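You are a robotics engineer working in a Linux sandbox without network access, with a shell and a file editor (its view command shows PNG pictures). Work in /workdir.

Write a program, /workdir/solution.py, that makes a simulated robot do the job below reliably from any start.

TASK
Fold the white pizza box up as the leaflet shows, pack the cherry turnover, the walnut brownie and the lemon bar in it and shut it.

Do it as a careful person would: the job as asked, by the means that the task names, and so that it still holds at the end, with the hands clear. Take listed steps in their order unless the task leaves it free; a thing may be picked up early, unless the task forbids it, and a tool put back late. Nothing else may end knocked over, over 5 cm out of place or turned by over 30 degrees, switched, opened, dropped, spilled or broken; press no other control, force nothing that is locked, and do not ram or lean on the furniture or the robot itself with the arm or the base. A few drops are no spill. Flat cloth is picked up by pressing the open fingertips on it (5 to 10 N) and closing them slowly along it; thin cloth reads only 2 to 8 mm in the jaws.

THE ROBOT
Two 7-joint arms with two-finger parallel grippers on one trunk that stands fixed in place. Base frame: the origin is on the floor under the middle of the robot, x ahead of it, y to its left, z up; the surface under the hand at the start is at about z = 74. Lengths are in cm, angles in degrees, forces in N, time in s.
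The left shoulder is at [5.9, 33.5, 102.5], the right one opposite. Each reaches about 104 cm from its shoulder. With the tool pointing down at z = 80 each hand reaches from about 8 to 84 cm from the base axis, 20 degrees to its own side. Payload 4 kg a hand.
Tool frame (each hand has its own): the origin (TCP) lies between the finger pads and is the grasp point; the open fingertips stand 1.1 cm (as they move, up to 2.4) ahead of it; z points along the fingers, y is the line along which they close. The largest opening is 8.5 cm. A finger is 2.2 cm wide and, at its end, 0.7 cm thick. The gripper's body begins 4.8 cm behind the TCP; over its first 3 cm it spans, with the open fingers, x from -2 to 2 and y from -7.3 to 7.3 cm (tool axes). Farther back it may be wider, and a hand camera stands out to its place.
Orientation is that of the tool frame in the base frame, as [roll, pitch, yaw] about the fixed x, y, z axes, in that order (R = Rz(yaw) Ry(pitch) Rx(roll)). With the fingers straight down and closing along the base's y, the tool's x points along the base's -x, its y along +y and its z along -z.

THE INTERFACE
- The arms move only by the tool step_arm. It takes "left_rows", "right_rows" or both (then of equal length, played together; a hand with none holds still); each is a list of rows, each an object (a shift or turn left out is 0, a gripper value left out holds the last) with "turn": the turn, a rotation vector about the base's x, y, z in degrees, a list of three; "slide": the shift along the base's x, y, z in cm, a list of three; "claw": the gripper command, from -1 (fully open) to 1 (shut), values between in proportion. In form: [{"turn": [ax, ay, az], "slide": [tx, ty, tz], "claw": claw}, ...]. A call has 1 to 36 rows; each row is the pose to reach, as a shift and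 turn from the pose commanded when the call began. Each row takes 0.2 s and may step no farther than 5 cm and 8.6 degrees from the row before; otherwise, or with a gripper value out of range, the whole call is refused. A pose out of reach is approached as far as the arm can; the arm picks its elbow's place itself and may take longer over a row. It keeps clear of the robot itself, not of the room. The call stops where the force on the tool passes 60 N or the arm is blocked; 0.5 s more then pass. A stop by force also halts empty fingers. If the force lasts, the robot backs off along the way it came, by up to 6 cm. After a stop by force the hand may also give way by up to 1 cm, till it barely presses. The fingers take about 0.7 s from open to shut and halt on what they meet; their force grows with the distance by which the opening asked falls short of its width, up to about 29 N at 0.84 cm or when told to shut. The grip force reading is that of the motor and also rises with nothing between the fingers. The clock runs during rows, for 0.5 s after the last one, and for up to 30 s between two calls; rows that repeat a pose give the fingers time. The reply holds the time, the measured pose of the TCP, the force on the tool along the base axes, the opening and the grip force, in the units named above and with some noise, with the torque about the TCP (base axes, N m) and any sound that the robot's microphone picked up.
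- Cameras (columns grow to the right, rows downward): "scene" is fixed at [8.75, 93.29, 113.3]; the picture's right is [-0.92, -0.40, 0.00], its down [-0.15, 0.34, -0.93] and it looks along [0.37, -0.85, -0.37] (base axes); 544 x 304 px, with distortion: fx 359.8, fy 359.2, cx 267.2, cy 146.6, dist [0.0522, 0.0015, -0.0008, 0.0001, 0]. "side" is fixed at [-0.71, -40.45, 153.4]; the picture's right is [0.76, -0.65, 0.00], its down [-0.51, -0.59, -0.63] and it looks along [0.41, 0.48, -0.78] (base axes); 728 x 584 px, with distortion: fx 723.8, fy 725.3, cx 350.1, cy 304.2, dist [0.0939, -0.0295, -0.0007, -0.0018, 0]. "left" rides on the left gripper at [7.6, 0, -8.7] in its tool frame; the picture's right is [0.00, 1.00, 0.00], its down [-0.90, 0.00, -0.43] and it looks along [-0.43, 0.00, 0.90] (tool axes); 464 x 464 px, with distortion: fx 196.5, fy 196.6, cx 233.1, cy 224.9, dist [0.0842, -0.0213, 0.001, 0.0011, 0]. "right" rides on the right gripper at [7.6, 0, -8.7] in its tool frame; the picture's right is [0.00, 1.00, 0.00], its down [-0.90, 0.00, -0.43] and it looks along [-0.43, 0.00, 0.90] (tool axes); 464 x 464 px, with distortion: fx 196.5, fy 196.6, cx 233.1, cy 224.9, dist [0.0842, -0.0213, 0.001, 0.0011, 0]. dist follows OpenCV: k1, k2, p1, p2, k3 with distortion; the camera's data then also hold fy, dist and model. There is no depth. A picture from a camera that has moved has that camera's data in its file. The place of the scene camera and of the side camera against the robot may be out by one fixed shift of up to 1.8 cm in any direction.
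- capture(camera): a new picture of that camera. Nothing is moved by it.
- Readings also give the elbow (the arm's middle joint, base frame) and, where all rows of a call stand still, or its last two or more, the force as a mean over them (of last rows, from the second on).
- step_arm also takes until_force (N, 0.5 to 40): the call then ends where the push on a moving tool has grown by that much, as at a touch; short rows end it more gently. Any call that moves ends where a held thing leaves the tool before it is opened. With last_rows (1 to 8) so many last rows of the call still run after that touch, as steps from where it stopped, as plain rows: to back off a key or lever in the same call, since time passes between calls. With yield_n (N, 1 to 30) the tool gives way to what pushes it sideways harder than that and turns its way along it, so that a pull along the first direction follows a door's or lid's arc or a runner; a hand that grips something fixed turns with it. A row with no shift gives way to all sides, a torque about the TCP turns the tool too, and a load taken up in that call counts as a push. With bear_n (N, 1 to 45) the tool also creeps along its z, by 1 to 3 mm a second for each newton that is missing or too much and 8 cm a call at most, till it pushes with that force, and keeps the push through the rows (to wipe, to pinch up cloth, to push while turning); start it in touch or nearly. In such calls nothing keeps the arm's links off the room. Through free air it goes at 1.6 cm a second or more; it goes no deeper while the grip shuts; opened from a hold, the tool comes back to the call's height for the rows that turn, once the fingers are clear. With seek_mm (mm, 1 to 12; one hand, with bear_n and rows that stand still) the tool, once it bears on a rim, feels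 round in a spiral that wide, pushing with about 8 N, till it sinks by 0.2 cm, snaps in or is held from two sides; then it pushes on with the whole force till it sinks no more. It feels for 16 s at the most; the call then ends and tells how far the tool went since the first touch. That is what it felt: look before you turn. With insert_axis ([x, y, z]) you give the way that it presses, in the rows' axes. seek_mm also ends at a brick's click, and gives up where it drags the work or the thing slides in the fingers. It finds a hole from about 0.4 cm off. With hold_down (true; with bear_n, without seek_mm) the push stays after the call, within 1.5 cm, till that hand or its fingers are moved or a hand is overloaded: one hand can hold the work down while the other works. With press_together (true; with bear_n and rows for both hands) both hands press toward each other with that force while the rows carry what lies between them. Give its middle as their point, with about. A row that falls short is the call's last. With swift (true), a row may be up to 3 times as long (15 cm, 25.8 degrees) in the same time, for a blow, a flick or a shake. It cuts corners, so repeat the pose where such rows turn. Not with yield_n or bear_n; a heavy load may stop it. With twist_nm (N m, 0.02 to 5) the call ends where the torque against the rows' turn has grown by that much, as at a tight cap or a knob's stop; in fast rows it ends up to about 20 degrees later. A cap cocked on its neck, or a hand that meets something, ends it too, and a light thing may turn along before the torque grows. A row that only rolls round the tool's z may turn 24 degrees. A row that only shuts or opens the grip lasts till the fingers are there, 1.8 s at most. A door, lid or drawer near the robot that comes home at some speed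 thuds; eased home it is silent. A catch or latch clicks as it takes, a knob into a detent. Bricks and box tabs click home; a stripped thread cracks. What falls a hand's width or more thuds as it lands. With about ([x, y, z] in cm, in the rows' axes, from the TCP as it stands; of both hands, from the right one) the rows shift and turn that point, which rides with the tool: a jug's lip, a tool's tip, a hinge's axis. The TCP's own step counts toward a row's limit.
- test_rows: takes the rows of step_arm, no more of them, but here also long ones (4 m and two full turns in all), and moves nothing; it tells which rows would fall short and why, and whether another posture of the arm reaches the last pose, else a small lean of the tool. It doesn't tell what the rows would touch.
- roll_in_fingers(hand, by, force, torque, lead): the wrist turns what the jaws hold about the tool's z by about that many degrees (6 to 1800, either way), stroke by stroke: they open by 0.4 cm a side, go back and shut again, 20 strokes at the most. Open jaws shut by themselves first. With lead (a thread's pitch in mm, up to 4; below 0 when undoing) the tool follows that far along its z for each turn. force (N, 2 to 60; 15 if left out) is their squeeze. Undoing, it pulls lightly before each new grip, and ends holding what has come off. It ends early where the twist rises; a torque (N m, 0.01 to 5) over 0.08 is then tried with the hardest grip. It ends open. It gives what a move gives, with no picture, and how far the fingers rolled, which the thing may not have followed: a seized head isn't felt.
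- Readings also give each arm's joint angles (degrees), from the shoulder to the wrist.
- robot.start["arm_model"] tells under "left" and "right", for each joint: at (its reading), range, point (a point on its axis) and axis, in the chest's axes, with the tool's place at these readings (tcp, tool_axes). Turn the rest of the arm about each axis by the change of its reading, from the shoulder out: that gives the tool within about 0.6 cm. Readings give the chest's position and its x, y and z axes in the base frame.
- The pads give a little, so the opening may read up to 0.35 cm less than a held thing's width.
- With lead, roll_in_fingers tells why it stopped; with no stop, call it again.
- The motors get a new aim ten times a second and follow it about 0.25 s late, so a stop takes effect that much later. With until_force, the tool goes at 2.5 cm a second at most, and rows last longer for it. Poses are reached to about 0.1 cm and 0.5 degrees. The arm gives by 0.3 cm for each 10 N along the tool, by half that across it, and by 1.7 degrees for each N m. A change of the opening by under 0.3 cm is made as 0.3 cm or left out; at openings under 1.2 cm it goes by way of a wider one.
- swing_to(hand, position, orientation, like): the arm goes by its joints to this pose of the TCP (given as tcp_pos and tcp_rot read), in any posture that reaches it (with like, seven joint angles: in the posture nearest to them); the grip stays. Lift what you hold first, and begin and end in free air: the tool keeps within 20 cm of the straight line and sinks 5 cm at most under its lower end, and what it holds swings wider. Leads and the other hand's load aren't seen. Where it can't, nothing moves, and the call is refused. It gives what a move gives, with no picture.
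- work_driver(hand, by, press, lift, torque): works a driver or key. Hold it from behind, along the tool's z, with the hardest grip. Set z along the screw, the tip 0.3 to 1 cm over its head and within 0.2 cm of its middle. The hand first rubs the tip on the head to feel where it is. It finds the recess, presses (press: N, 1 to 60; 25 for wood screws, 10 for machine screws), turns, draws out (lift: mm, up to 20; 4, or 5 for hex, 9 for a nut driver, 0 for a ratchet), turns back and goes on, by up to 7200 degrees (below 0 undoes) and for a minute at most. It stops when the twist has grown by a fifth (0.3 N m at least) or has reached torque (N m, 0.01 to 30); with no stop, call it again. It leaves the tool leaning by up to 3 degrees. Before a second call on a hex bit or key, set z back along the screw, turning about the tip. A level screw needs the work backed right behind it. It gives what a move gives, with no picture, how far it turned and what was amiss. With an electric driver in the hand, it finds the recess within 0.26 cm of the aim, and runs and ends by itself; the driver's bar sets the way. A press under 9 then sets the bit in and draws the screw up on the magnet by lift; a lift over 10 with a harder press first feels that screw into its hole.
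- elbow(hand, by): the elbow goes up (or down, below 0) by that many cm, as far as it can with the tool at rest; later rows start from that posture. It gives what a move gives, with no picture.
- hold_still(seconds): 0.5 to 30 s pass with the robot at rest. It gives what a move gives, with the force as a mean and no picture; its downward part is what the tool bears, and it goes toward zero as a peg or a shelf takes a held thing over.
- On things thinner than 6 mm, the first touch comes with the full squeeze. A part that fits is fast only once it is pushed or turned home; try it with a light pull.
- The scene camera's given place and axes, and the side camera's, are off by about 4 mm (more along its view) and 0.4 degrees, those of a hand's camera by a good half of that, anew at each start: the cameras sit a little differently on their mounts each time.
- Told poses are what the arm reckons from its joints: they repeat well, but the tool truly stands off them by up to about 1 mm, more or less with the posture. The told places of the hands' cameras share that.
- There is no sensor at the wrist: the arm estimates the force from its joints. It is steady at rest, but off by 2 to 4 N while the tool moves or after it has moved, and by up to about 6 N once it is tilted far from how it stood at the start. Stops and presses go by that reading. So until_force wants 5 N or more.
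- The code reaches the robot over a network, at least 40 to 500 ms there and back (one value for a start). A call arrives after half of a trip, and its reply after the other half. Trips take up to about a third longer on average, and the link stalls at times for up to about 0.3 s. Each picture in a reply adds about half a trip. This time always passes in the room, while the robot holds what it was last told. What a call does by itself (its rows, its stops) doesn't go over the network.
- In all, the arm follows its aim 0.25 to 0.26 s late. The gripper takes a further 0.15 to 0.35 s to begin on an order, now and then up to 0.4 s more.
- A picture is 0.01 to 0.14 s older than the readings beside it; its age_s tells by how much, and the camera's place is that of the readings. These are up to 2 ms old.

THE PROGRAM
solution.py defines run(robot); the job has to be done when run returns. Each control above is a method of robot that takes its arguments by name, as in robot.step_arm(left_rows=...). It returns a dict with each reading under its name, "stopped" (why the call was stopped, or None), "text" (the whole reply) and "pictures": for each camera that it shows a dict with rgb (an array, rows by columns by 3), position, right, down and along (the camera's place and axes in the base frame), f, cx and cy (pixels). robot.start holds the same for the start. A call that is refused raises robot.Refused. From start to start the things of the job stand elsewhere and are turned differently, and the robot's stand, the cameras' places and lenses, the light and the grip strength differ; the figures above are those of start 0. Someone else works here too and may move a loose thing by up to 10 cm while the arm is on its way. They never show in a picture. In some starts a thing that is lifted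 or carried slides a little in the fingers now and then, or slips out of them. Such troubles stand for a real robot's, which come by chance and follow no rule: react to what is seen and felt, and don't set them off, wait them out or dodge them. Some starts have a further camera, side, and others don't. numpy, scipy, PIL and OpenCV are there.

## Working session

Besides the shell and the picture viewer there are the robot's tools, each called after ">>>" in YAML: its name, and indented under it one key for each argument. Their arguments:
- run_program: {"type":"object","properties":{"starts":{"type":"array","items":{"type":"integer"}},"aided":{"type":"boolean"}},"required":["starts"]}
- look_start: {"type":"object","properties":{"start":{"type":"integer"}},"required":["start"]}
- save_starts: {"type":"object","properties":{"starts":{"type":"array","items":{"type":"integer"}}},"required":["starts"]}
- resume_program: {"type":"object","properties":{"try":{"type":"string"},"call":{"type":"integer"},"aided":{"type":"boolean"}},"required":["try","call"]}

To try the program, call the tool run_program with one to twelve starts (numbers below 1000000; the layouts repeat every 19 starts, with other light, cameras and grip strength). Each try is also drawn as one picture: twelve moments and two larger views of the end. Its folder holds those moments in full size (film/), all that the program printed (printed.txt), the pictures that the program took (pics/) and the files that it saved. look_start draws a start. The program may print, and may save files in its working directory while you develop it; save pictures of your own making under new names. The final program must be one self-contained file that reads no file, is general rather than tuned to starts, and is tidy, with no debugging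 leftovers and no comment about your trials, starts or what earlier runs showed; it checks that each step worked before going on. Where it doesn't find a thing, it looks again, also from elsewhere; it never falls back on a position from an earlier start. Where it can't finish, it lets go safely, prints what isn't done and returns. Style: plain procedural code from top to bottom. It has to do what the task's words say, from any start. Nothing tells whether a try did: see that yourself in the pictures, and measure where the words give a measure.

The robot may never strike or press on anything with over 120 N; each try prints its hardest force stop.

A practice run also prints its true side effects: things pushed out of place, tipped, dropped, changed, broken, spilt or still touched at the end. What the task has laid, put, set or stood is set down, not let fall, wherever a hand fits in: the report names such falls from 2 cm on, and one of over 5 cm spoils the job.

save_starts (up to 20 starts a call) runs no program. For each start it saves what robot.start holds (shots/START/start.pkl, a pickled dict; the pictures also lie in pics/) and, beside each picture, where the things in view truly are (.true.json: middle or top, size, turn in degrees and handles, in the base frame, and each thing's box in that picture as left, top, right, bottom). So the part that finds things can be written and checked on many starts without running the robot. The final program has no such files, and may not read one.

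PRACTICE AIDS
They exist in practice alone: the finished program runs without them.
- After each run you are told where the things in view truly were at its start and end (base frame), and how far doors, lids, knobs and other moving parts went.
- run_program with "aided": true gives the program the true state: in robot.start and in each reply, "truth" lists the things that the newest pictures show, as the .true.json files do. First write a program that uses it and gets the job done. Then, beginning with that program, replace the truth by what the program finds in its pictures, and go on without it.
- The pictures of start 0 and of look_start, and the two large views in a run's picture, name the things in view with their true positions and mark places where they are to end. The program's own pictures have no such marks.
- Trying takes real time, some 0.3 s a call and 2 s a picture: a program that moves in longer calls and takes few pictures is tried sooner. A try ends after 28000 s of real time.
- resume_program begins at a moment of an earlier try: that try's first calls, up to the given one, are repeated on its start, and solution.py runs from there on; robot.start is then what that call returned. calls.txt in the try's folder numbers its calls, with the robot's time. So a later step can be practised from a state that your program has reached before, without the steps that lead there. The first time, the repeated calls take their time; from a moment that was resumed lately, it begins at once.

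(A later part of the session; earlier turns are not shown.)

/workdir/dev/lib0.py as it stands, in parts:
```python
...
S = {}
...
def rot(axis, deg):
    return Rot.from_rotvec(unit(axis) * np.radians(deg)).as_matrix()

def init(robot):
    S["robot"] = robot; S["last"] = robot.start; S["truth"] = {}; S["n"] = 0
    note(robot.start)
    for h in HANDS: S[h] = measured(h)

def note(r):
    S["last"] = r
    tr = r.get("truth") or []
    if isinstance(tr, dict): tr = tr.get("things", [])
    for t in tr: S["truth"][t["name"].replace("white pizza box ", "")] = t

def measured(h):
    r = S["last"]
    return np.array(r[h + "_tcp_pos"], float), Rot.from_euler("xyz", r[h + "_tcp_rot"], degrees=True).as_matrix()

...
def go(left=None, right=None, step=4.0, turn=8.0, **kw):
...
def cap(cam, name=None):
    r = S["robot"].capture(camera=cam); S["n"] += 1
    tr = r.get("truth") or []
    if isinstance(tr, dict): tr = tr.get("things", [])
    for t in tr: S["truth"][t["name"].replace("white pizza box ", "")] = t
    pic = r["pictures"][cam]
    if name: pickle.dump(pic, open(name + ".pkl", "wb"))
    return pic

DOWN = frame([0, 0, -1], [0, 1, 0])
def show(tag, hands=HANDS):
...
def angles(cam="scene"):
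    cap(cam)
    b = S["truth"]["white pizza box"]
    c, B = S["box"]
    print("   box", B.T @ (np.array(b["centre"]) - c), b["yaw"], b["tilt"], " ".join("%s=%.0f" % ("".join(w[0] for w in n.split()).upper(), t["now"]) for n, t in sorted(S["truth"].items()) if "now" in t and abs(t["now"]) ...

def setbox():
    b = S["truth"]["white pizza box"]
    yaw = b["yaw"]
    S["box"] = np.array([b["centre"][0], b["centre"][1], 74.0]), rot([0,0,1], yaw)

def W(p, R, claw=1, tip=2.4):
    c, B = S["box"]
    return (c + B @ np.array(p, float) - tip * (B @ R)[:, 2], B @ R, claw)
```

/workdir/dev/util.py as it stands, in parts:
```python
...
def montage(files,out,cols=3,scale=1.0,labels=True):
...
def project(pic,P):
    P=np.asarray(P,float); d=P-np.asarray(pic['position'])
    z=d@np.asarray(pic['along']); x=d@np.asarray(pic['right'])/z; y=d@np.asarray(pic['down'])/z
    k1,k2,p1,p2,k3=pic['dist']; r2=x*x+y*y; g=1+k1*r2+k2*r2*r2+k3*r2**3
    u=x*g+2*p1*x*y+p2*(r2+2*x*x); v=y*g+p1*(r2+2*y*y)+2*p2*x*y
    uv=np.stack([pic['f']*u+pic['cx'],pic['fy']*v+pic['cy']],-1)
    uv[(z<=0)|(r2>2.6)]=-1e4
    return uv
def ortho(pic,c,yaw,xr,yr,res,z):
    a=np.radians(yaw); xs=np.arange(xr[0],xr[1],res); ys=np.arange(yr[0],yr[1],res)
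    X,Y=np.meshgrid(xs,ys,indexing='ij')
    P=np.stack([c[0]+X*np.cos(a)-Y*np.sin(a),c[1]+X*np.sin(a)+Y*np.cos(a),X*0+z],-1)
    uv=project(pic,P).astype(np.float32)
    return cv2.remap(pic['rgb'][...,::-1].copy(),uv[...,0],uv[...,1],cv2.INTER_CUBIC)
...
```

```bash
cd /workdir; cat > dev/e2.py <<'E'
def run(robot):
    init(robot); setbox(); r_ = ["right"]
    RL = rot([0,1,0], 15) @ DOWN
    RR = rot([0,1,0], -1.5) @ DOWN
    go(left=[W([4,1,6], RL, -1, 1.1)], right=[W([-16,-3,6], RR)])
    go(left=[W([4,1,1], RL, -1, 1.1)])
    go(left=[S["left"]]*4, bear_n=45, hold_down=True)
    go(right=[W([-15.5,-3,-0.1], RR)], step=1.5)
    go(right=[W([-13.6,-3,0.1], RR)], step=0.3); show("pre", r_)
    for z in np.arange(1.0, 4.0, 0.4):
        zz = z - 0.5
        go(right=[W([-13.6 + 4.8 - np.sqrt(4.8**2 - zz*zz), -3, z], RR)], step=0.15); show("%.2f" % z, r_); cap("right"); t = S["truth"]["left side"]; print("   ", t["now"], "edge z %.2f" % (4.82*np.sin(np.radians(t["now"]))), S["truth"]["white pizza box"]["centre"])
        if 4.82*np.sin(np.radians(t["now"])) < zz - 0.8: break
    go(right=[W([-17,-3,4], RR)]); angles()
    note(robot.hold_still(seconds=10)); angles()
E
cat dev/lib0.py dev/e2.py > solution.py
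```

```text
(no output)
```

>>> run_program:
  starts: [4]
  aided: true

```text
start 4: the program ran to its end; ended at 25 s after 15 calls; force stops 0; side effects: pie box is still touched; picture: runs/008_start4/film.png
truly, at the start (base frame, cm): white pizza box middle [50.2, 8.8, 74.1], turned 9.0 degrees; cherry turnover middle [58.8, -22.2, 75.0], turned 87.0 degrees; white pizza box inside top [50.2, 9.0, 74.3], turned 9.0 degrees; walnut brownie middle [32.9, -33.4, 74.9], turned 89.0 degrees; lemon bar middle [41.3, -23.5, 75.0], turned -123.0 degrees; white pizza box right side middle [61.6, 10.7, 74.1], turned to 0.0 degrees (shut 90.0, open 0.0); white pizza box back wall middle [48.3, 20.7, 74.1], turned to -0.0 degrees (shut 90.0, open 0.0); white pizza box right back ear middle [59.7, 22.5, 74.1], turned to 0.0 degrees (shut 90.0, open 0.0); box leaflet middle [76.5, 15.7, 87.3], turned -86.0 degrees; white pizza box front wall middle [52.1, -3.1, 74.1], turned to -0.0 degrees (shut 90.0, open 0.0); white pizza box left side middle [38.8, 7.0, 74.1], turned to 0.0 degrees (shut 90.0, open 0.0); white pizza box right front ear middle [63.6, -1.4, 74.1], turned to -0.0 degrees (shut 90.0, open 0.0); white pizza box wall top middle [52.6, -5.8, 74.1], turned to -0.0 degrees (shut 90.0, open 0.0); white pizza box left back ear middle [36.9, 18.8, 74.1], turned to 0.0 degrees (shut 90.0, open 0.0); white pizza box inner wall middle [53.0, -8.5, 74.1], turned to 0.0 degrees (shut 90.0, open 0.0); white pizza box left front ear middle [40.8, -5.1, 74.1], turned to -0.0 degrees (shut 90.0, open 0.0)
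truly, at the end (base frame, cm): white pizza box middle [50.5, 8.8, 74.1], turned 9.0 degrees; cherry turnover middle [58.8, -22.2, 75.0], turned 87.0 degrees; white pizza box inside top [50.5, 8.9, 74.3], turned 9.0 degrees; walnut brownie middle [32.9, -33.4, 74.9], turned 89.0 degrees; lemon bar middle [41.3, -23.5, 75.0], turned -123.0 degrees; white pizza box right side middle [61.9, 10.7, 74.1], turned to 0.1 degrees (shut 90.0, open 0.0); white pizza box left side middle [39.1, 6.9, 74.2], turned to 0.0 degrees (shut 90.0, open 0.0); white pizza box back wall middle [48.5, 20.7, 74.1], turned to 0.2 degrees (shut 90.0, open 0.0); white pizza box left front ear middle [41.1, -5.2, 74.2], turned to -0.0 degrees (shut 90.0, open 0.0); white pizza box right back ear middle [59.9, 22.5, 74.2], turned to 0.1 degrees (shut 90.0, open 0.0); white pizza box front wall middle [52.5, -3.2, 74.2], turned to 0.0 degrees (shut 90.0, open 0.0); white pizza box right front ear middle [63.9, -1.4, 74.2], turned to 0.0 degrees (shut 90.0, open 0.0); white pizza box wall top middle [53.0, -5.9, 74.2], turned to -0.0 degrees (shut 90.0, open 0.0); white pizza box left back ear middle [37.2, 18.7, 74.2], turned to 0.2 degrees (shut 90.0, open 0.0); white pizza box inner wall middle [53.4, -8.5, 74.2], turned to -0.0 degrees (shut 90.0, open 0.0); box leaflet middle [76.5, 15.7, 87.3], turned -86.0 degrees
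truly, parts that move: white pizza box right side turns from 90 (shut) to 0 (open) degrees: 0 at the start, 0 to 0.1 on the way, 0.1 at the end; white pizza box back wall turns from 90 (shut) to 0 (open) degrees: -0 at the start, -0 to 0.2 on the way, 0.2 at the end; white pizza box right back ear turns from 90 (shut) to 0 (open) degrees: 0 at the start, 0 to 0.1 on the way, 0.1 at the end; white pizza box front wall turns from 90 (shut) to 0 (open) degrees: -0 at the start, -0 to -0 on the way, 0 at the end; white pizza box left side turns from 90 (shut) to 0 (open) degrees: 0 at the start, 0 to 11.7 on the way, 0 at the end; white pizza box right front ear turns from 90 (shut) to 0 (open) degrees: -0 at the start, -0 to -0 on the way, 0 at the end; white pizza box wall top turns from 90 (shut) to 0 (open) degrees: -0 at the start, -0 to -0 on the way, -0 at the end; white pizza box left back ear turns from 90 (shut) to 0 (open) degrees: 0 at the start, 0 to 0.2 on the way, 0.2 at the end
pre r [-14.88  -3.14   0.01] F[-17.9  -4.4   4.8] dR[-0.4  1.3  0.3]
1.00 r [-14.78  -3.15   0.63] F[-14.9  -4.   -1.4] dR[-0.5  1.4  0.2]
    7.4 edge z 0.62 [50.5, 8.8, 74.1]
1.40 r [-14.68  -3.16   0.97] F[-13.9  -4.   -1.2] dR[-0.6  1.3  0.2]
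    11.7 edge z 0.98 [50.5, 8.8, 74.1]
1.80 r [-13.46  -3.11   1.78] F[ 0.7 -0.3  1.6] dR[-0.1  0.2 -0.3]
    0.0 edge z 0.00 [50.5, 8.8, 74.1]
   box [ 0.3  -0.05  0.1 ] 9.0 0 
   box [ 0.3  -0.05  0.1 ] 9.0 0
```

```bash
cd /workdir; cat > dev/e2.py <<'E'
def at(p, R, local, claw):
    c, B = S["box"]
    return (c + B @ (np.array(p, float) - R @ np.array(local, float)), B @ R, claw)
def where(h, local):
    c, B = S["box"]; p, R = measured(h)
    return B.T @ (p + R @ np.array(local, float) - c)
def run(robot):
    init(robot); setbox(); r_ = ["right"]
    RL = rot([0,1,0], 15) @ DOWN
    A = [-1.1, 4.6, 1.1]; Bf = [-1.1, -4.6, 1.1]; M = [-1.1, 0, 1.1]
    def ori(yaw, roll, lean): return rot([0,0,1], yaw) @ rot([1,0,0], roll) @ rot([0,1,0], -lean) @ DOWN
    def rep(tag):
        cap("right"); t = S["truth"]["left side"]; 
        print(tag, "A", where("right", A), "B", where("right", Bf), "F", np.round(S["box"][1].T @ S["last"]["right_force"],1), t["now"], "edge z %.2f" % (4.82*np.sin(np.radians(t["now"]))), S["truth"]["white pizza box"]["centre"], S["truth"]["white pizza box"]["tilt"])
        return t["now"]
    y = -2
    go(left=[W([3,1,6], RL, -1, 1.1)], right=[at([-15,y,6], ori(-4,0,1), M, -1)])
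    go(left=[W([3,1,1], RL, -1, 1.1)])
    go(left=[S["left"]]*4, bear_n=45, hold_down=True)
    go(right=[at([-14.4,y+4.6,0], ori(-4,0,1), A, -1)], step=1.5); rep("low")
    go(right=[at([-13.25,y+4.6,0.1], ori(-4,0,1), A, -1)], step=0.3); rep("pre")
    go(right=[at([-13.2,y+4.6,1.0], ori(-4,4.7,1), A, -1)], step=0.15, turn=1); rep("roll")
    go(right=[at([-13.2,y-4.6,0.25], ori(4,4.7,1), Bf, -1)], step=0.15, turn=1.5); rep("swap")
    go(right=[at([-13.2,y-4.6,0.25], ori(4,0,1), Bf, -1), at([-13.2,y-4.6,0.3], ori(0,0,1), Bf, -1)], step=0.15, turn=1.5); 
    if rep("level") < 4: return
    M2 = [-1.1, 0, 1.1-0.6]
    go(right=[at([-13.1,y,1.5], ori(0,0,15), M2, -1)], step=0.15, turn=3); rep("lean15")
    go(right=[at([-13.0,y,2.0], ori(0,0,35), M2, -1)], step=0.15, turn=3); a = rep("lean35")
    if a < 8: return
    def push(a, r=3.8):
        a = np.radians(a)
        return at([-9.15 - r*np.cos(a) - 0.14*np.sin(a), y, 0.14 + r*np.sin(a) - 0.14*np.cos(a)], ori(0,0,35), M, -1)
    for a in (25, 35, 50, 70, 90):
        go(right=[push(a)], step=0.3); rep(a)
    go(right=[push(a) for a in (80,70,60,50)], step=0.3); rep("back50")
    go(right=[push(a) for a in (40,30)], step=0.3); rep("back30")
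    note(robot.hold_still(seconds=10)); rep("10s")
    go(right=[push(a) for a in range(40,121,10)], step=0.5); rep(120)
    go(right=[push(a) for a in range(110,30,-10)], step=0.5); rep("back40")
    note(robot.hold_still(seconds=20)); rep("20s"); cap("side"); cap("scene")
E
cat dev/lib0.py dev/e2.py > solution.py
```

```text
(no output)
```

>>> run_program:
  starts: [4]
  aided: true

```text
start 4: the program ran to its end; ended at 70 s after 41 calls; force stops 0; side effects: pie box is still touched; picture: runs/009_start4/film.png
truly, at the start (base frame, cm): white pizza box middle [50.2, 8.8, 74.1], turned 9.0 degrees; cherry turnover middle [58.8, -22.2, 75.0], turned 87.0 degrees; white pizza box inside top [50.2, 9.0, 74.3], turned 9.0 degrees; walnut brownie middle [32.9, -33.4, 74.9], turned 89.0 degrees; lemon bar middle [41.3, -23.5, 75.0], turned -123.0 degrees; white pizza box right side middle [61.6, 10.7, 74.1], turned to 0.0 degrees (shut 90.0, open 0.0); white pizza box back wall middle [48.3, 20.7, 74.1], turned to -0.0 degrees (shut 90.0, open 0.0); white pizza box right back ear middle [59.7, 22.5, 74.1], turned to 0.0 degrees (shut 90.0, open 0.0); box leaflet middle [76.5, 15.7, 87.3], turned -86.0 degrees; white pizza box front wall middle [52.1, -3.1, 74.1], turned to -0.0 degrees (shut 90.0, open 0.0); white pizza box left side middle [38.8, 7.0, 74.1], turned to 0.0 degrees (shut 90.0, open 0.0); white pizza box right front ear middle [63.6, -1.4, 74.1], turned to -0.0 degrees (shut 90.0, open 0.0); white pizza box wall top middle [52.6, -5.8, 74.1], turned to -0.0 degrees (shut 90.0, open 0.0); white pizza box left back ear middle [36.9, 18.8, 74.1], turned to 0.0 degrees (shut 90.0, open 0.0); white pizza box inner wall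 middle [53.0, -8.5, 74.1], turned to 0.0 degrees (shut 90.0, open 0.0); white pizza box left front ear middle [40.8, -5.1, 74.1], turned to -0.0 degrees (shut 90.0, open 0.0)
truly, at the end (base frame, cm): white pizza box middle [50.4, 8.7, 74.1], turned 9.0 degrees; cherry turnover middle [58.8, -22.2, 75.0], turned 87.0 degrees; white pizza box inside top [50.4, 8.8, 74.3], turned 9.0 degrees; lemon bar middle [41.3, -23.5, 75.0], turned -123.0 degrees; white pizza box left side middle [40.1, 7.0, 76.2], turned to 58.0 degrees (shut 90.0, open 0.0); white pizza box right side middle [61.8, 10.6, 74.2], turned to 0.2 degrees (shut 90.0, open 0.0); white pizza box left front ear middle [42.1, -5.1, 76.2], turned to -0.0 degrees (shut 90.0, open 0.0); white pizza box back wall middle [48.4, 20.6, 74.1], turned to 0.2 degrees (shut 90.0, open 0.0); white pizza box front wall middle [52.4, -3.2, 74.2], turned to 0.0 degrees (shut 90.0, open 0.0); white pizza box right back ear middle [59.8, 22.4, 74.2], turned to 0.2 degrees (shut 90.0, open 0.0); white pizza box left back ear middle [38.1, 18.8, 76.2], turned to 0.1 degrees (shut 90.0, open 0.0); white pizza box right front ear middle [63.8, -1.5, 74.2], turned to 0.0 degrees (shut 90.0, open 0.0); white pizza box wall top middle [52.8, -5.9, 74.2], turned to -0.0 degrees (shut 90.0, open 0.0); white pizza box inner wall middle [53.3, -8.6, 74.2], turned to -0.0 degrees (shut 90.0, open 0.0); white pizza box lid middle [46.5, 32.0, 74.2], turned to -0.2 degrees (shut 90.0, open 0.0); box leaflet middle [76.5, 15.7, 87.3], turned -86.0 degrees
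truly, parts that move: white pizza box right side turns from 90 (shut) to 0 (open) degrees: 0 at the start, 0 to 0.2 on the way, 0.2 at the end; white pizza box back wall turns from 90 (shut) to 0 (open) degrees: -0 at the start, -0 to 0.2 on the way, 0.2 at the end; white pizza box right back ear turns from 90 (shut) to 0 (open) degrees: 0 at the start, 0 to 0.2 on the way, 0.2 at the end; white pizza box front wall turns from 90 (shut) to 0 (open) degrees: -0 at the start, -0 to -0 on the way, 0 at the end; white pizza box left side turns from 90 (shut) to 0 (open) degrees: 0 at the start, 0 to 115.2 on the way, 58 at the end; white pizza box right front ear turns from 90 (shut) to 0 (open) degrees: -0 at the start, -0 to -0 on the way, 0 at the end; white pizza box wall top turns from 90 (shut) to 0 (open) degrees: -0 at the start, -0 to -0 on the way, -0 at the end; white pizza box left back ear turns from 90 (shut) to 0 (open) degrees: 0 at the start, 0 to 0.1 on the way, 0.1 at the end
low A [-14.44   2.59   0.07] B [-15.05  -6.59   0.09] F [ 0.6 -1.3 -0.7] 0.1 edge z 0.01 [50.2, 8.8, 74.1] 0
pre A [-14.05   2.68   0.02] B [-14.5   -6.51   0.04] F [-10.3  -2.4   2.2] 0.0 edge z 0.00 [50.2, 8.8, 74.1] 0
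roll A [-13.96   2.57   0.78] B [-14.42  -6.59   0.04] F [-7.8 -0.8 -2.3] 8.5 edge z 0.71 [50.2, 8.8, 74.1] 0
swap A [-14.36   2.52   0.82] B [-13.86  -6.63   0.05] F [-10.3  -1.   -1.2] 8.2 edge z 0.69 [50.3, 8.8, 74.1] 0
level A [-13.93   2.49   0.01] B [-13.81  -6.71   0.04] F [-10.4  -3.   -1.3] 7.6 edge z 0.64 [50.3, 8.8, 74.1] 0
lean15 A [-13.69   2.51   0.57] B [-13.6   -6.69   0.61] F [-11.4  -3.1  -1.9] 14.1 edge z 1.17 [50.3, 8.8, 74.1] 0
lean35 A [-13.25   2.59   1.29] B [-13.18  -6.61   1.3 ] F [-8.6 -3.  -2.6] 22.0 edge z 1.81 [50.3, 8.8, 74.1] 0
25 A [-13.24   2.59   1.32] B [-13.16  -6.61   1.35] F [-9.2 -2.8 -2. ] 22.5 edge z 1.84 [50.3, 8.8, 74.1] 0
35 A [-12.91   2.59   2.  ] B [-12.83  -6.61   2.03] F [-8.4 -2.2 -0.8] 31.7 edge z 2.53 [50.3, 8.7, 74.1] 0
50 A [-12.18   2.65   2.81] B [-12.11  -6.55   2.82] F [-6.7 -2.1 -0.3] 45.1 edge z 3.41 [50.4, 8.7, 74.1] 0
70 A [-11.     2.66   3.52] B [-10.92  -6.54   3.52] F [-6.3 -1.2  0.2] 63.1 edge z 4.30 [50.4, 8.7, 74.1] 0
90 A [-9.69  2.68  3.92] B [-9.61 -6.52  3.91] F [-4.9 -0.9  2.6] 83.2 edge z 4.79 [50.4, 8.7, 74.1] 0
back50 A [-11.7    2.48   3.01] B [-11.7   -6.72   3.01] F [-0.7 -1.1  0.9] 51.2 edge z 3.76 [50.4, 8.7, 74.1] 0
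back30 A [-12.53   2.61   1.95] B [-12.52  -6.59   1.94] F [-0.9 -2.6  0.5] 40.8 edge z 3.15 [50.4, 8.7, 74.1] 0
10s A [-12.49   2.59   1.97] B [-12.5   -6.61   1.96] F [-1.  -2.6  0.4] 40.8 edge z 3.15 [50.4, 8.7, 74.1] 0
120 A [-7.62  2.64  3.64] B [-7.56 -6.56  3.63] F [-5.3 -1.   1. ] 115.2 edge z 4.36 [50.4, 8.7, 74.1] 0
back40 A [-12.17   2.56   2.47] B [-12.18  -6.64   2.46] F [-1.1 -0.8  0.8] 58.0 edge z 4.09 [50.4, 8.7, 74.1] 0
20s A [-12.15   2.57   2.48] B [-12.16  -6.63   2.47] F [-1.  -0.8  0.9] 58.0 edge z 4.09 [50.4, 8.7, 74.1] 0
```

```bash
cd /workdir; python - <<'E'
s=open('dev/e2.py').read()
i=s.index("    def push(a, r=3.8)")
s=s[:i].replace('rep("low")','').replace('rep("pre")','').replace('rep("roll")','').replace('rep("swap")','').replace('rep("lean15")','')+'''    def push(a, r=3.8):
        lean = np.interp(a, [90, 150], [35, 10]); a = np.radians(a)
        return at([-9.15 - r*np.cos(a) - 0.14*np.sin(a), y, 0.14 + r*np.sin(a) - 0.14*np.cos(a)], ori(0,0,lean), M, -1)
    a0 = 30
    for a, dwell in ((100, 0), (100, 0), (100, 25), (140, 0), (160, 0), (160, 25), (178, 0), (185, 5)):
        go(right=[push(b) for b in np.linspace(a0, a, 14)], step=0.8); 
        if dwell: note(robot.hold_still(seconds=dwell))
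        rep(a); a0 = a / 2 - 15
        go(right=[push(b) for b in np.linspace(a, a0, 12)], step=0.8); rep("   back")
    note(robot.hold_still(seconds=25)); rep("20s"); cap("side"); cap("scene")
'''
open('dev/e2.py','w').write(s)
E
cat dev/lib0.py dev/e2.py > solution.py
```

```text
(no output)
```

>>> run_program:
  starts: [4]
  aided: true

```text
start 4: the program ran to its end; ended at 153 s after 51 calls; force stops 0; side effects: pie box is still touched; picture: runs/010_start4/film.png
truly, at the start (base frame, cm): white pizza box middle [50.2, 8.8, 74.1], turned 9.0 degrees; cherry turnover middle [58.8, -22.2, 75.0], turned 87.0 degrees; white pizza box inside top [50.2, 9.0, 74.3], turned 9.0 degrees; walnut brownie middle [32.9, -33.4, 74.9], turned 89.0 degrees; lemon bar middle [41.3, -23.5, 75.0], turned -123.0 degrees; white pizza box right side middle [61.6, 10.7, 74.1], turned to 0.0 degrees (shut 90.0, open 0.0); white pizza box back wall middle [48.3, 20.7, 74.1], turned to -0.0 degrees (shut 90.0, open 0.0); white pizza box right back ear middle [59.7, 22.5, 74.1], turned to 0.0 degrees (shut 90.0, open 0.0); box leaflet middle [76.5, 15.7, 87.3], turned -86.0 degrees; white pizza box front wall middle [52.1, -3.1, 74.1], turned to -0.0 degrees (shut 90.0, open 0.0); white pizza box left side middle [38.8, 7.0, 74.1], turned to 0.0 degrees (shut 90.0, open 0.0); white pizza box right front ear middle [63.6, -1.4, 74.1], turned to -0.0 degrees (shut 90.0, open 0.0); white pizza box wall top middle [52.6, -5.8, 74.1], turned to -0.0 degrees (shut 90.0, open 0.0); white pizza box left back ear middle [36.9, 18.8, 74.1], turned to 0.0 degrees (shut 90.0, open 0.0); white pizza box inner wall middle [53.0, -8.5, 74.1], turned to 0.0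 degrees (shut 90.0, open 0.0); white pizza box left front ear middle [40.8, -5.1, 74.1], turned to -0.0 degrees (shut 90.0, open 0.0)
truly, at the end (base frame, cm): white pizza box middle [50.5, 8.6, 74.1], turned 9.0 degrees; cherry turnover middle [58.8, -22.2, 75.0], turned 87.0 degrees; white pizza box inside top [50.4, 8.8, 74.3], turned 9.0 degrees; walnut brownie middle [32.9, -33.4, 74.9], turned 89.0 degrees; lemon bar middle [41.3, -23.5, 75.0], turned -123.0 degrees; white pizza box left side middle [41.7, 7.1, 76.5], turned to 96.2 degrees (shut 90.0, open 0.0); white pizza box right side middle [61.9, 10.5, 74.2], turned to 0.2 degrees (shut 90.0, open 0.0); white pizza box left front ear middle [41.6, -4.4, 76.8], turned to -44.2 degrees (shut 90.0, open 0.0); white pizza box back wall middle [48.5, 20.5, 74.2], turned to 0.3 degrees (shut 90.0, open 0.0); white pizza box left back ear middle [38.0, 17.9, 76.7], turned to -44.2 degrees (shut 90.0, open 0.0); white pizza box front wall middle [52.5, -3.3, 74.2], turned to 0.0 degrees (shut 90.0, open 0.0); white pizza box right back ear middle [59.9, 22.4, 74.2], turned to 0.3 degrees (shut 90.0, open 0.0); white pizza box right front ear middle [63.9, -1.6, 74.2], turned to -0.0 degrees (shut 90.0, open 0.0); white pizza box wall top middle [52.9, -6.0, 74.2], turned to -0.0 degrees (shut 90.0, open 0.0); white pizza box inner wall middle [53.4, -8.7, 74.2], turned to -0.0 degrees (shut 90.0, open 0.0); white pizza box lid middle [46.6, 31.9, 74.2], turned to -0.3 degrees (shut 90.0, open 0.0)
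truly, parts that move: white pizza box right side turns from 90 (shut) to 0 (open) degrees: 0 at the start, 0 to 0.2 on the way, 0.2 at the end; white pizza box back wall turns from 90 (shut) to 0 (open) degrees: -0 at the start, -0 to 0.3 on the way, 0.3 at the end; white pizza box right back ear turns from 90 (shut) to 0 (open) degrees: 0 at the start, 0 to 0.3 on the way, 0.3 at the end; white pizza box front wall turns from 90 (shut) to 0 (open) degrees: -0 at the start, -0 to -0 on the way, 0 at the end; white pizza box left side turns from 90 (shut) to 0 (open) degrees: 0 at the start, 0 to 161.3 on the way, 96.2 at the end; white pizza box right front ear turns from 90 (shut) to 0 (open) degrees: -0 at the start, -0 to -0 on the way, -0 at the end; white pizza box wall top turns from 90 (shut) to 0 (open) degrees: -0 at the start, -0 to -0 on the way, -0 at the end; white pizza box left back ear turns from 90 (shut) to 0 (open) degrees: 0 at the start, -78.9 to 0.1 on the way, -44.2 at the end
level A [-13.94   2.46   0.01] B [-13.85  -6.74   0.02] F [-8.7 -2.3 -0.4] 7.4 edge z 0.62 [50.3, 8.8, 74.1] 0
lean35 A [-13.28   2.57   1.23] B [-13.19  -6.63   1.24] F [-10.8  -2.2  -1.6] 21.6 edge z 1.77 [50.3, 8.8, 74.1] 0
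100 A [-8.96  2.66  3.84] B [-8.9  -6.54  3.85] F [-5.9 -0.4  1.9] 94.8 edge z 4.80 [50.3, 8.7, 74.1] 0
   back A [-12.37   2.57   2.15] B [-12.34  -6.63   2.14] F [ 0.2 -1.1  2. ] 47.1 edge z 3.53 [50.4, 8.7, 74.1] 0
100 A [-8.83  2.59  3.91] B [-8.78 -6.61  3.93] F [-5.9 -2.  -0.6] 97.0 edge z 4.78 [50.4, 8.7, 74.1] 0
   back A [-12.37   2.54   2.16] B [-12.37  -6.66   2.16] F [-0.8 -0.5  1.8] 50.3 edge z 3.71 [50.4, 8.7, 74.1] 0
100 A [-8.79  2.54  3.92] B [-8.75 -6.66  3.95] F [-4.5 -0.8 -0.8] 96.6 edge z 4.79 [50.4, 8.7, 74.1] 0
   back A [-12.35   2.54   2.19] B [-12.35  -6.66   2.19] F [-0.5 -0.7  1.6] 56.1 edge z 4.00 [50.4, 8.7, 74.1] 0
140 A [-6.51  2.59  2.87] B [-6.46 -6.61  2.86] F [-6.3 -0.2  4.4] 134.9 edge z 3.41 [50.4, 8.7, 74.1] 0
   back A [-11.47   2.58   3.14] B [-11.44  -6.62   3.16] F [ 0.3 -1.2  2. ] 69.2 edge z 4.51 [50.4, 8.7, 74.1] 0
160 A [-6.05  2.67  2.44] B [-5.96 -6.53  2.44] F [-10.8  -3.   15.1] 144.4 edge z 2.81 [50.4, 8.7, 74.1] 0
   back A [-10.87   2.59   3.51] B [-10.87  -6.61   3.51] F [-0.3 -0.8  0.6] 77.1 edge z 4.70 [50.4, 8.7, 74.1] 0
160 A [-5.79  2.67  2.05] B [-5.76 -6.53  2.05] F [-6.6 -2.1  8.1] 150.5 edge z 2.37 [50.5, 8.6, 74.1] 0
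   back A [-10.91   2.57   3.57] B [-10.9   -6.63   3.58] F [-0.6 -1.2  1.8] 89.9 edge z 4.82 [50.5, 8.6, 74.1] 0
178 A [-5.57  2.7   1.49] B [-5.53 -6.5   1.49] F [-7.8 -2.6 17. ] 159.7 edge z 1.67 [50.5, 8.6, 74.1] 0
   back A [-10.39   2.55   3.74] B [-10.36  -6.65   3.72] F [ 0.6 -1.   1.1] 92.0 edge z 4.82 [50.5, 8.6, 74.1] 0
185 A [-5.49  2.69  1.37] B [-5.47 -6.51  1.35] F [-11.5  -5.7  24.7] 161.3 edge z 1.55 [50.5, 8.6, 74.1] 0
   back A [-10.16   2.55   3.86] B [-10.13  -6.65   3.85] F [-0.5 -1.5  1.8] 96.2 edge z 4.79 [50.5, 8.6, 74.1] 0
20s A [-10.14   2.54   3.86] B [-10.11  -6.66   3.84] F [-0.7 -1.6  1.8] 96.2 edge z 4.79 [50.5, 8.6, 74.1] 0
```

```bash
cd /workdir
cat > dev/e3.py <<'E'
def run(robot):
    init(robot)
    # left camera looks horizontally along -y at the right gripper
    Rl = rot([1,0,0], -90) @ rot([0,0,1], 90) @ DOWN @ rot([0,1,0], 25.5)
    Rl = rot([1,0,0], -90) @ rot([0,0,1], -90) @ DOWN @ rot([0,1,0], 25.5)
    print(Rl @ [-0.43,0,0.9], Rl[:,0], Rl[:,2])
    cam = np.array([48, 5, 108.])
    note(robot.swing_to(hand="left", position=(cam - Rl @ np.array([7.6,0,-8.7])).tolist(), orientation=Rot.from_matrix(Rl).as_euler("xyz", degrees=True).tolist()))
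    S["left"] = measured("left")
    p = np.array([48, -24, 101.])
    go(right=[(p, DOWN, 1)] * 6); cap("left", "a"); print(S["last"]["right_tcp_pos"], S["last"]["right_tcp_rot"])
    R = rot([0,0,1], 90) @ DOWN
    go(right=[(p, rot([0,0,1],45) @ DOWN, 1), (p, R, 1)]); cap("left", "b"); print(S["last"]["right_tcp_pos"], S["last"]["right_tcp_rot"])
    go(right=[(p, R, -1)] * 6); cap("left", "c")
    for cl in (-0.5, 0, 0.5, 0.75):
        go(right=[(p, R, cl)] * 5); print(cl, S["last"]["right_gripper_width"]); cap("left", "d%d" % (cl*100))
    p = np.array([48, -10, 108.])
    go(right=[(p, R, 0)]); cap("left", "e"); print(S["last"]["right_tcp_pos"], S["last"]["right_tcp_rot"])
E
cat dev/lib0.py dev/e3.py > solution.py
```

```text
(no output)
```

>>> run_program:
  starts: [2]

```text
start 2: the program ran to its end; ended at 30 s after 17 calls; force stops 0; side effects: none; picture: runs/011_start2/film.png
truly, at the start (base frame, cm): white pizza box middle [58.9, 25.8, 74.1], turned 25.0 degrees; cherry turnover middle [41.6, -15.9, 75.0], turned -150.0 degrees; white pizza box inside top [58.8, 26.0, 74.3], turned 25.0 degrees; walnut brownie middle [54.9, -23.3, 74.9], turned -125.0 degrees; lemon bar middle [56.2, -2.3, 75.0], turned 88.0 degrees; white pizza box left side middle [48.4, 21.0, 74.1], turned to 0.0 degrees (shut 90.0, open 0.0); white pizza box left back ear middle [43.3, 31.9, 74.1], turned to 0.0 degrees (shut 90.0, open 0.0); white pizza box back wall middle [53.8, 36.8, 74.1], turned to -0.0 degrees (shut 90.0, open 0.0); white pizza box left front ear middle [53.5, 9.9, 74.1], turned to -0.0 degrees (shut 90.0, open 0.0); white pizza box left lid wing middle [39.2, 43.1, 74.1], turned to 0.0 degrees (shut 90.0, open 0.0);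 white pizza box front wall middle [63.9, 14.9, 74.1], turned to -0.0 degrees (shut 90.0, open 0.0); white pizza box lid middle [48.9, 47.3, 74.1], turned to 0.0 degrees (shut 90.0, open 0.0); white pizza box right side middle [69.4, 30.7, 74.1], turned to 0.0 degrees (shut 90.0, open 0.0); white pizza box right back ear middle [64.3, 41.6, 74.1], turned to 0.0 degrees (shut 90.0, open 0.0); white pizza box wall top middle [65.1, 12.4, 74.1], turned to -0.0 degrees (shut 90.0, open 0.0); white pizza box inner wall middle [66.2, 9.9, 74.1], turned to 0.0 degrees (shut 90.0, open 0.0)
truly, at the end (base frame, cm): white pizza box middle [58.9, 25.8, 74.1], turned 25.0 degrees; cherry turnover middle [41.6, -15.9, 75.0], turned -150.0 degrees; white pizza box inside top [58.8, 26.0, 74.3], turned 25.0 degrees; walnut brownie middle [54.9, -23.3, 74.9], turned -125.0 degrees; lemon bar middle [56.2, -2.3, 75.0], turned 88.0 degrees; white pizza box left front ear middle [53.5, 9.9, 74.1], turned to -0.0 degrees (shut 90.0, open 0.0); white pizza box inner wall middle [66.2, 9.9, 74.1], turned to 0.0 degrees (shut 90.0, open 0.0); white pizza box wall top middle [65.1, 12.4, 74.1], turned to -0.0 degrees (shut 90.0, open 0.0); white pizza box front wall middle [63.9, 14.9, 74.1], turned to -0.0 degrees (shut 90.0, open 0.0)
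truly, parts that move: white pizza box left side turns from 90 (shut) to 0 (open) degrees: 0 at the start, 0 to 0 on the way, 0 at the end; white pizza box left back ear turns from 90 (shut) to 0 (open) degrees: 0 at the start, 0 to 0 on the way, 0 at the end; white pizza box back wall turns from 90 (shut) to 0 (open) degrees: -0 at the start, -0 to -0 on the way, -0 at the end; white pizza box left front ear turns from 90 (shut) to 0 (open) degrees: -0 at the start, -0 to -0 on the way, -0 at the end; white pizza box left lid wing turns from 90 (shut) to 0 (open) degrees: 0 at the start, 0 to 0 on the way, 0 at the end; white pizza box front wall turns from 90 (shut) to 0 (open) degrees: -0 at the start, -0 to -0 on the way, -0 at the end; white pizza box lid turns from 90 (shut) to 0 (open) degrees: 0 at the start, 0 to 0 on the way, 0 at the end; white pizza box right side turns from 90 (shut) to 0 (open) degrees: 0 at the start, 0 to 0 on the way, 0 at the end
[ 0. -1.  0.] [-0.    0.43 -0.9 ] [-0.   -0.9  -0.43]
[47.98, -23.95, 100.99] [180.0, 0.0, -179.9]
[47.97, -23.97, 100.97] [-180.0, 0.2, -108.9]
-0.5 6.4
0 4.29
0.5 2.07
0.75 1.07
[47.96, -10.02, 107.95] [-179.9, 0.2, -108.8]
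```

```bash
cd /workdir/dev; python - <<'E'
from util import *
def plane(pic,o,ex,ez,xr,zr,res):
    xs=np.arange(xr[0],xr[1],res); zs=np.arange(zr[1],zr[0],-res)
    Z,X=np.meshgrid(zs,xs,indexing='ij')
    P=np.array(o)+X[...,None]*np.array(ex)+Z[...,None]*np.array(ez)
    uv=project(pic,P).astype(np.float32)
    im=cv2.remap(pic['rgb'][...,::-1].copy(),uv[...,0],uv[...,1],cv2.INTER_CUBIC)
    im=(255*(im/255.)**0.6).astype(np.uint8)
    for x in range(xr[0],xr[1],2):
        u=int((x-xr[0])/res); cv2.line(im,(u,0),(u,im.shape[0]),(0,200,255),1) if x%4==0 else None; cv2.putText(im,str(x),(u,12),0,0.4,(0,0,255))
    for z in range(zr[0],zr[1],2):
        v=int((zr[1]-z)/res); cv2.line(im,(0,v),(im.shape[1],v),(0,200,255),1) if z%4==0 else None; cv2.putText(im,str(z),(0,v),0,0.4,(0,0,255))
    return im
L=lambda n:pickle.load(open(f'../runs/011_start2/{n}.pkl','rb'))
a=plane(L('a'),[47.98,-23.95,101],[1,0,0],[0,0,1],(-14,10),(-4,36),0.05)
ex=[np.cos(np.radians(-19)),np.sin(np.radians(-19)),0]
b=plane(L('b'),[47.98,-23.95,101],ex,[0,0,1],(-10,10),(-4,36),0.05)
c=plane(L('c'),[47.98,-23.95,101],ex,[0,0,1],(-10,10),(-4,36),0.05)
e=plane(L('e'),[47.96,-10.02,107.95],ex,[0,0,1],(-8,8),(-4,16),0.025)
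cv2.imwrite('a.png',np.hstack([a,b,c,e]))
E
```

```text
(no output)
```

View /workdir/dev/a.png

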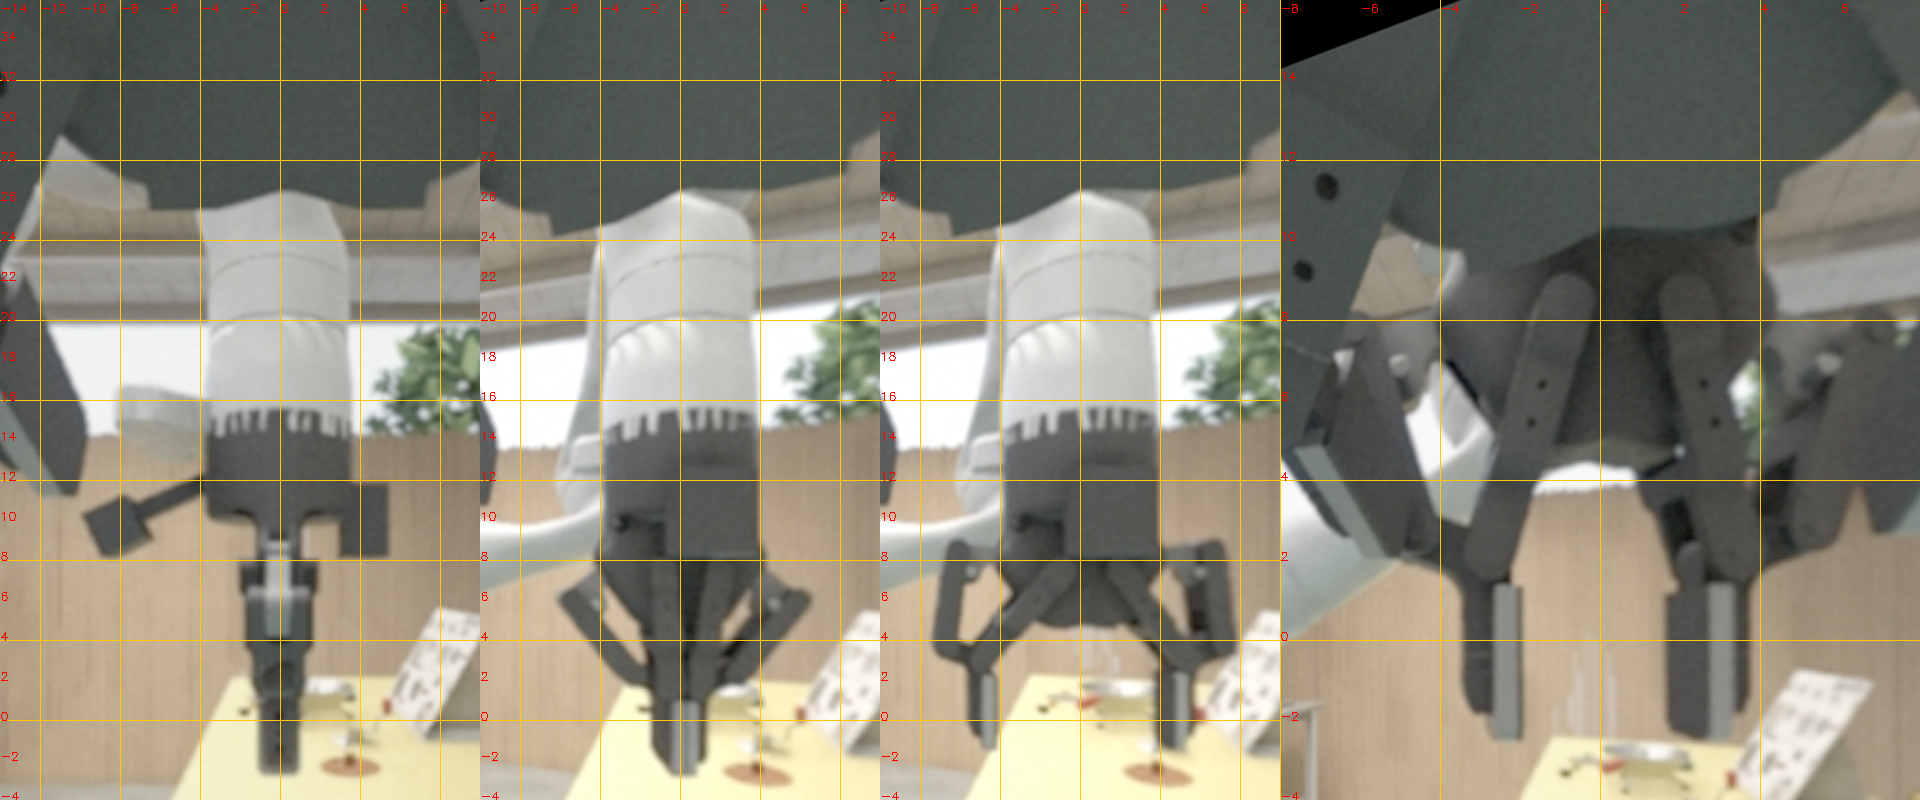

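```bash
cd /workdir/dev
python - <<'E'
from util import *
ims=[]
res=0.3
for s in range(19):
    st=pickle.load(open(f'../shots/{s}/start.pkl','rb'))
    acc=[ortho(st['pictures'][c],[0,0],0,(10,100),(-55,75),res,74).astype(np.float32) for c in ('scene','side','left','right')]
    def teal(a): return (a[...,1]-a[...,2])/(a.sum(-1)+30)
    out=acc[0].copy(); best=np.where(acc[0].sum(-1)>0,teal(acc[0]),-9)
    for a in acc[1:]:
        t=np.where(a.sum(-1)>0,teal(a),-9); m=((t>0.05)&(best<0.05))|(best<-5); out[m]=a[m]; best[m]=t[m]
    im=out.astype(np.uint8)[::-1,::-1].copy()
    for x in range(20,100,20): v=im.shape[0]-int((x-10)/res); cv2.line(im,(0,v),(im.shape[1],v),(0,0,255),1); cv2.putText(im,str(x),(0,v),0,0.4,(0,255,255))
    for y in range(-40,75,20): u=im.shape[1]-int((y+55)/res); cv2.line(im,(u,0),(u,im.shape[0]),(0,0,255) if y else (255,0,0),1)
    cv2.putText(im,str(s),(20,25),0,1,(0,255,255),2)
    ims.append(im)
montage(ims,'a.png',4)
E
```

```text
(no output)
```

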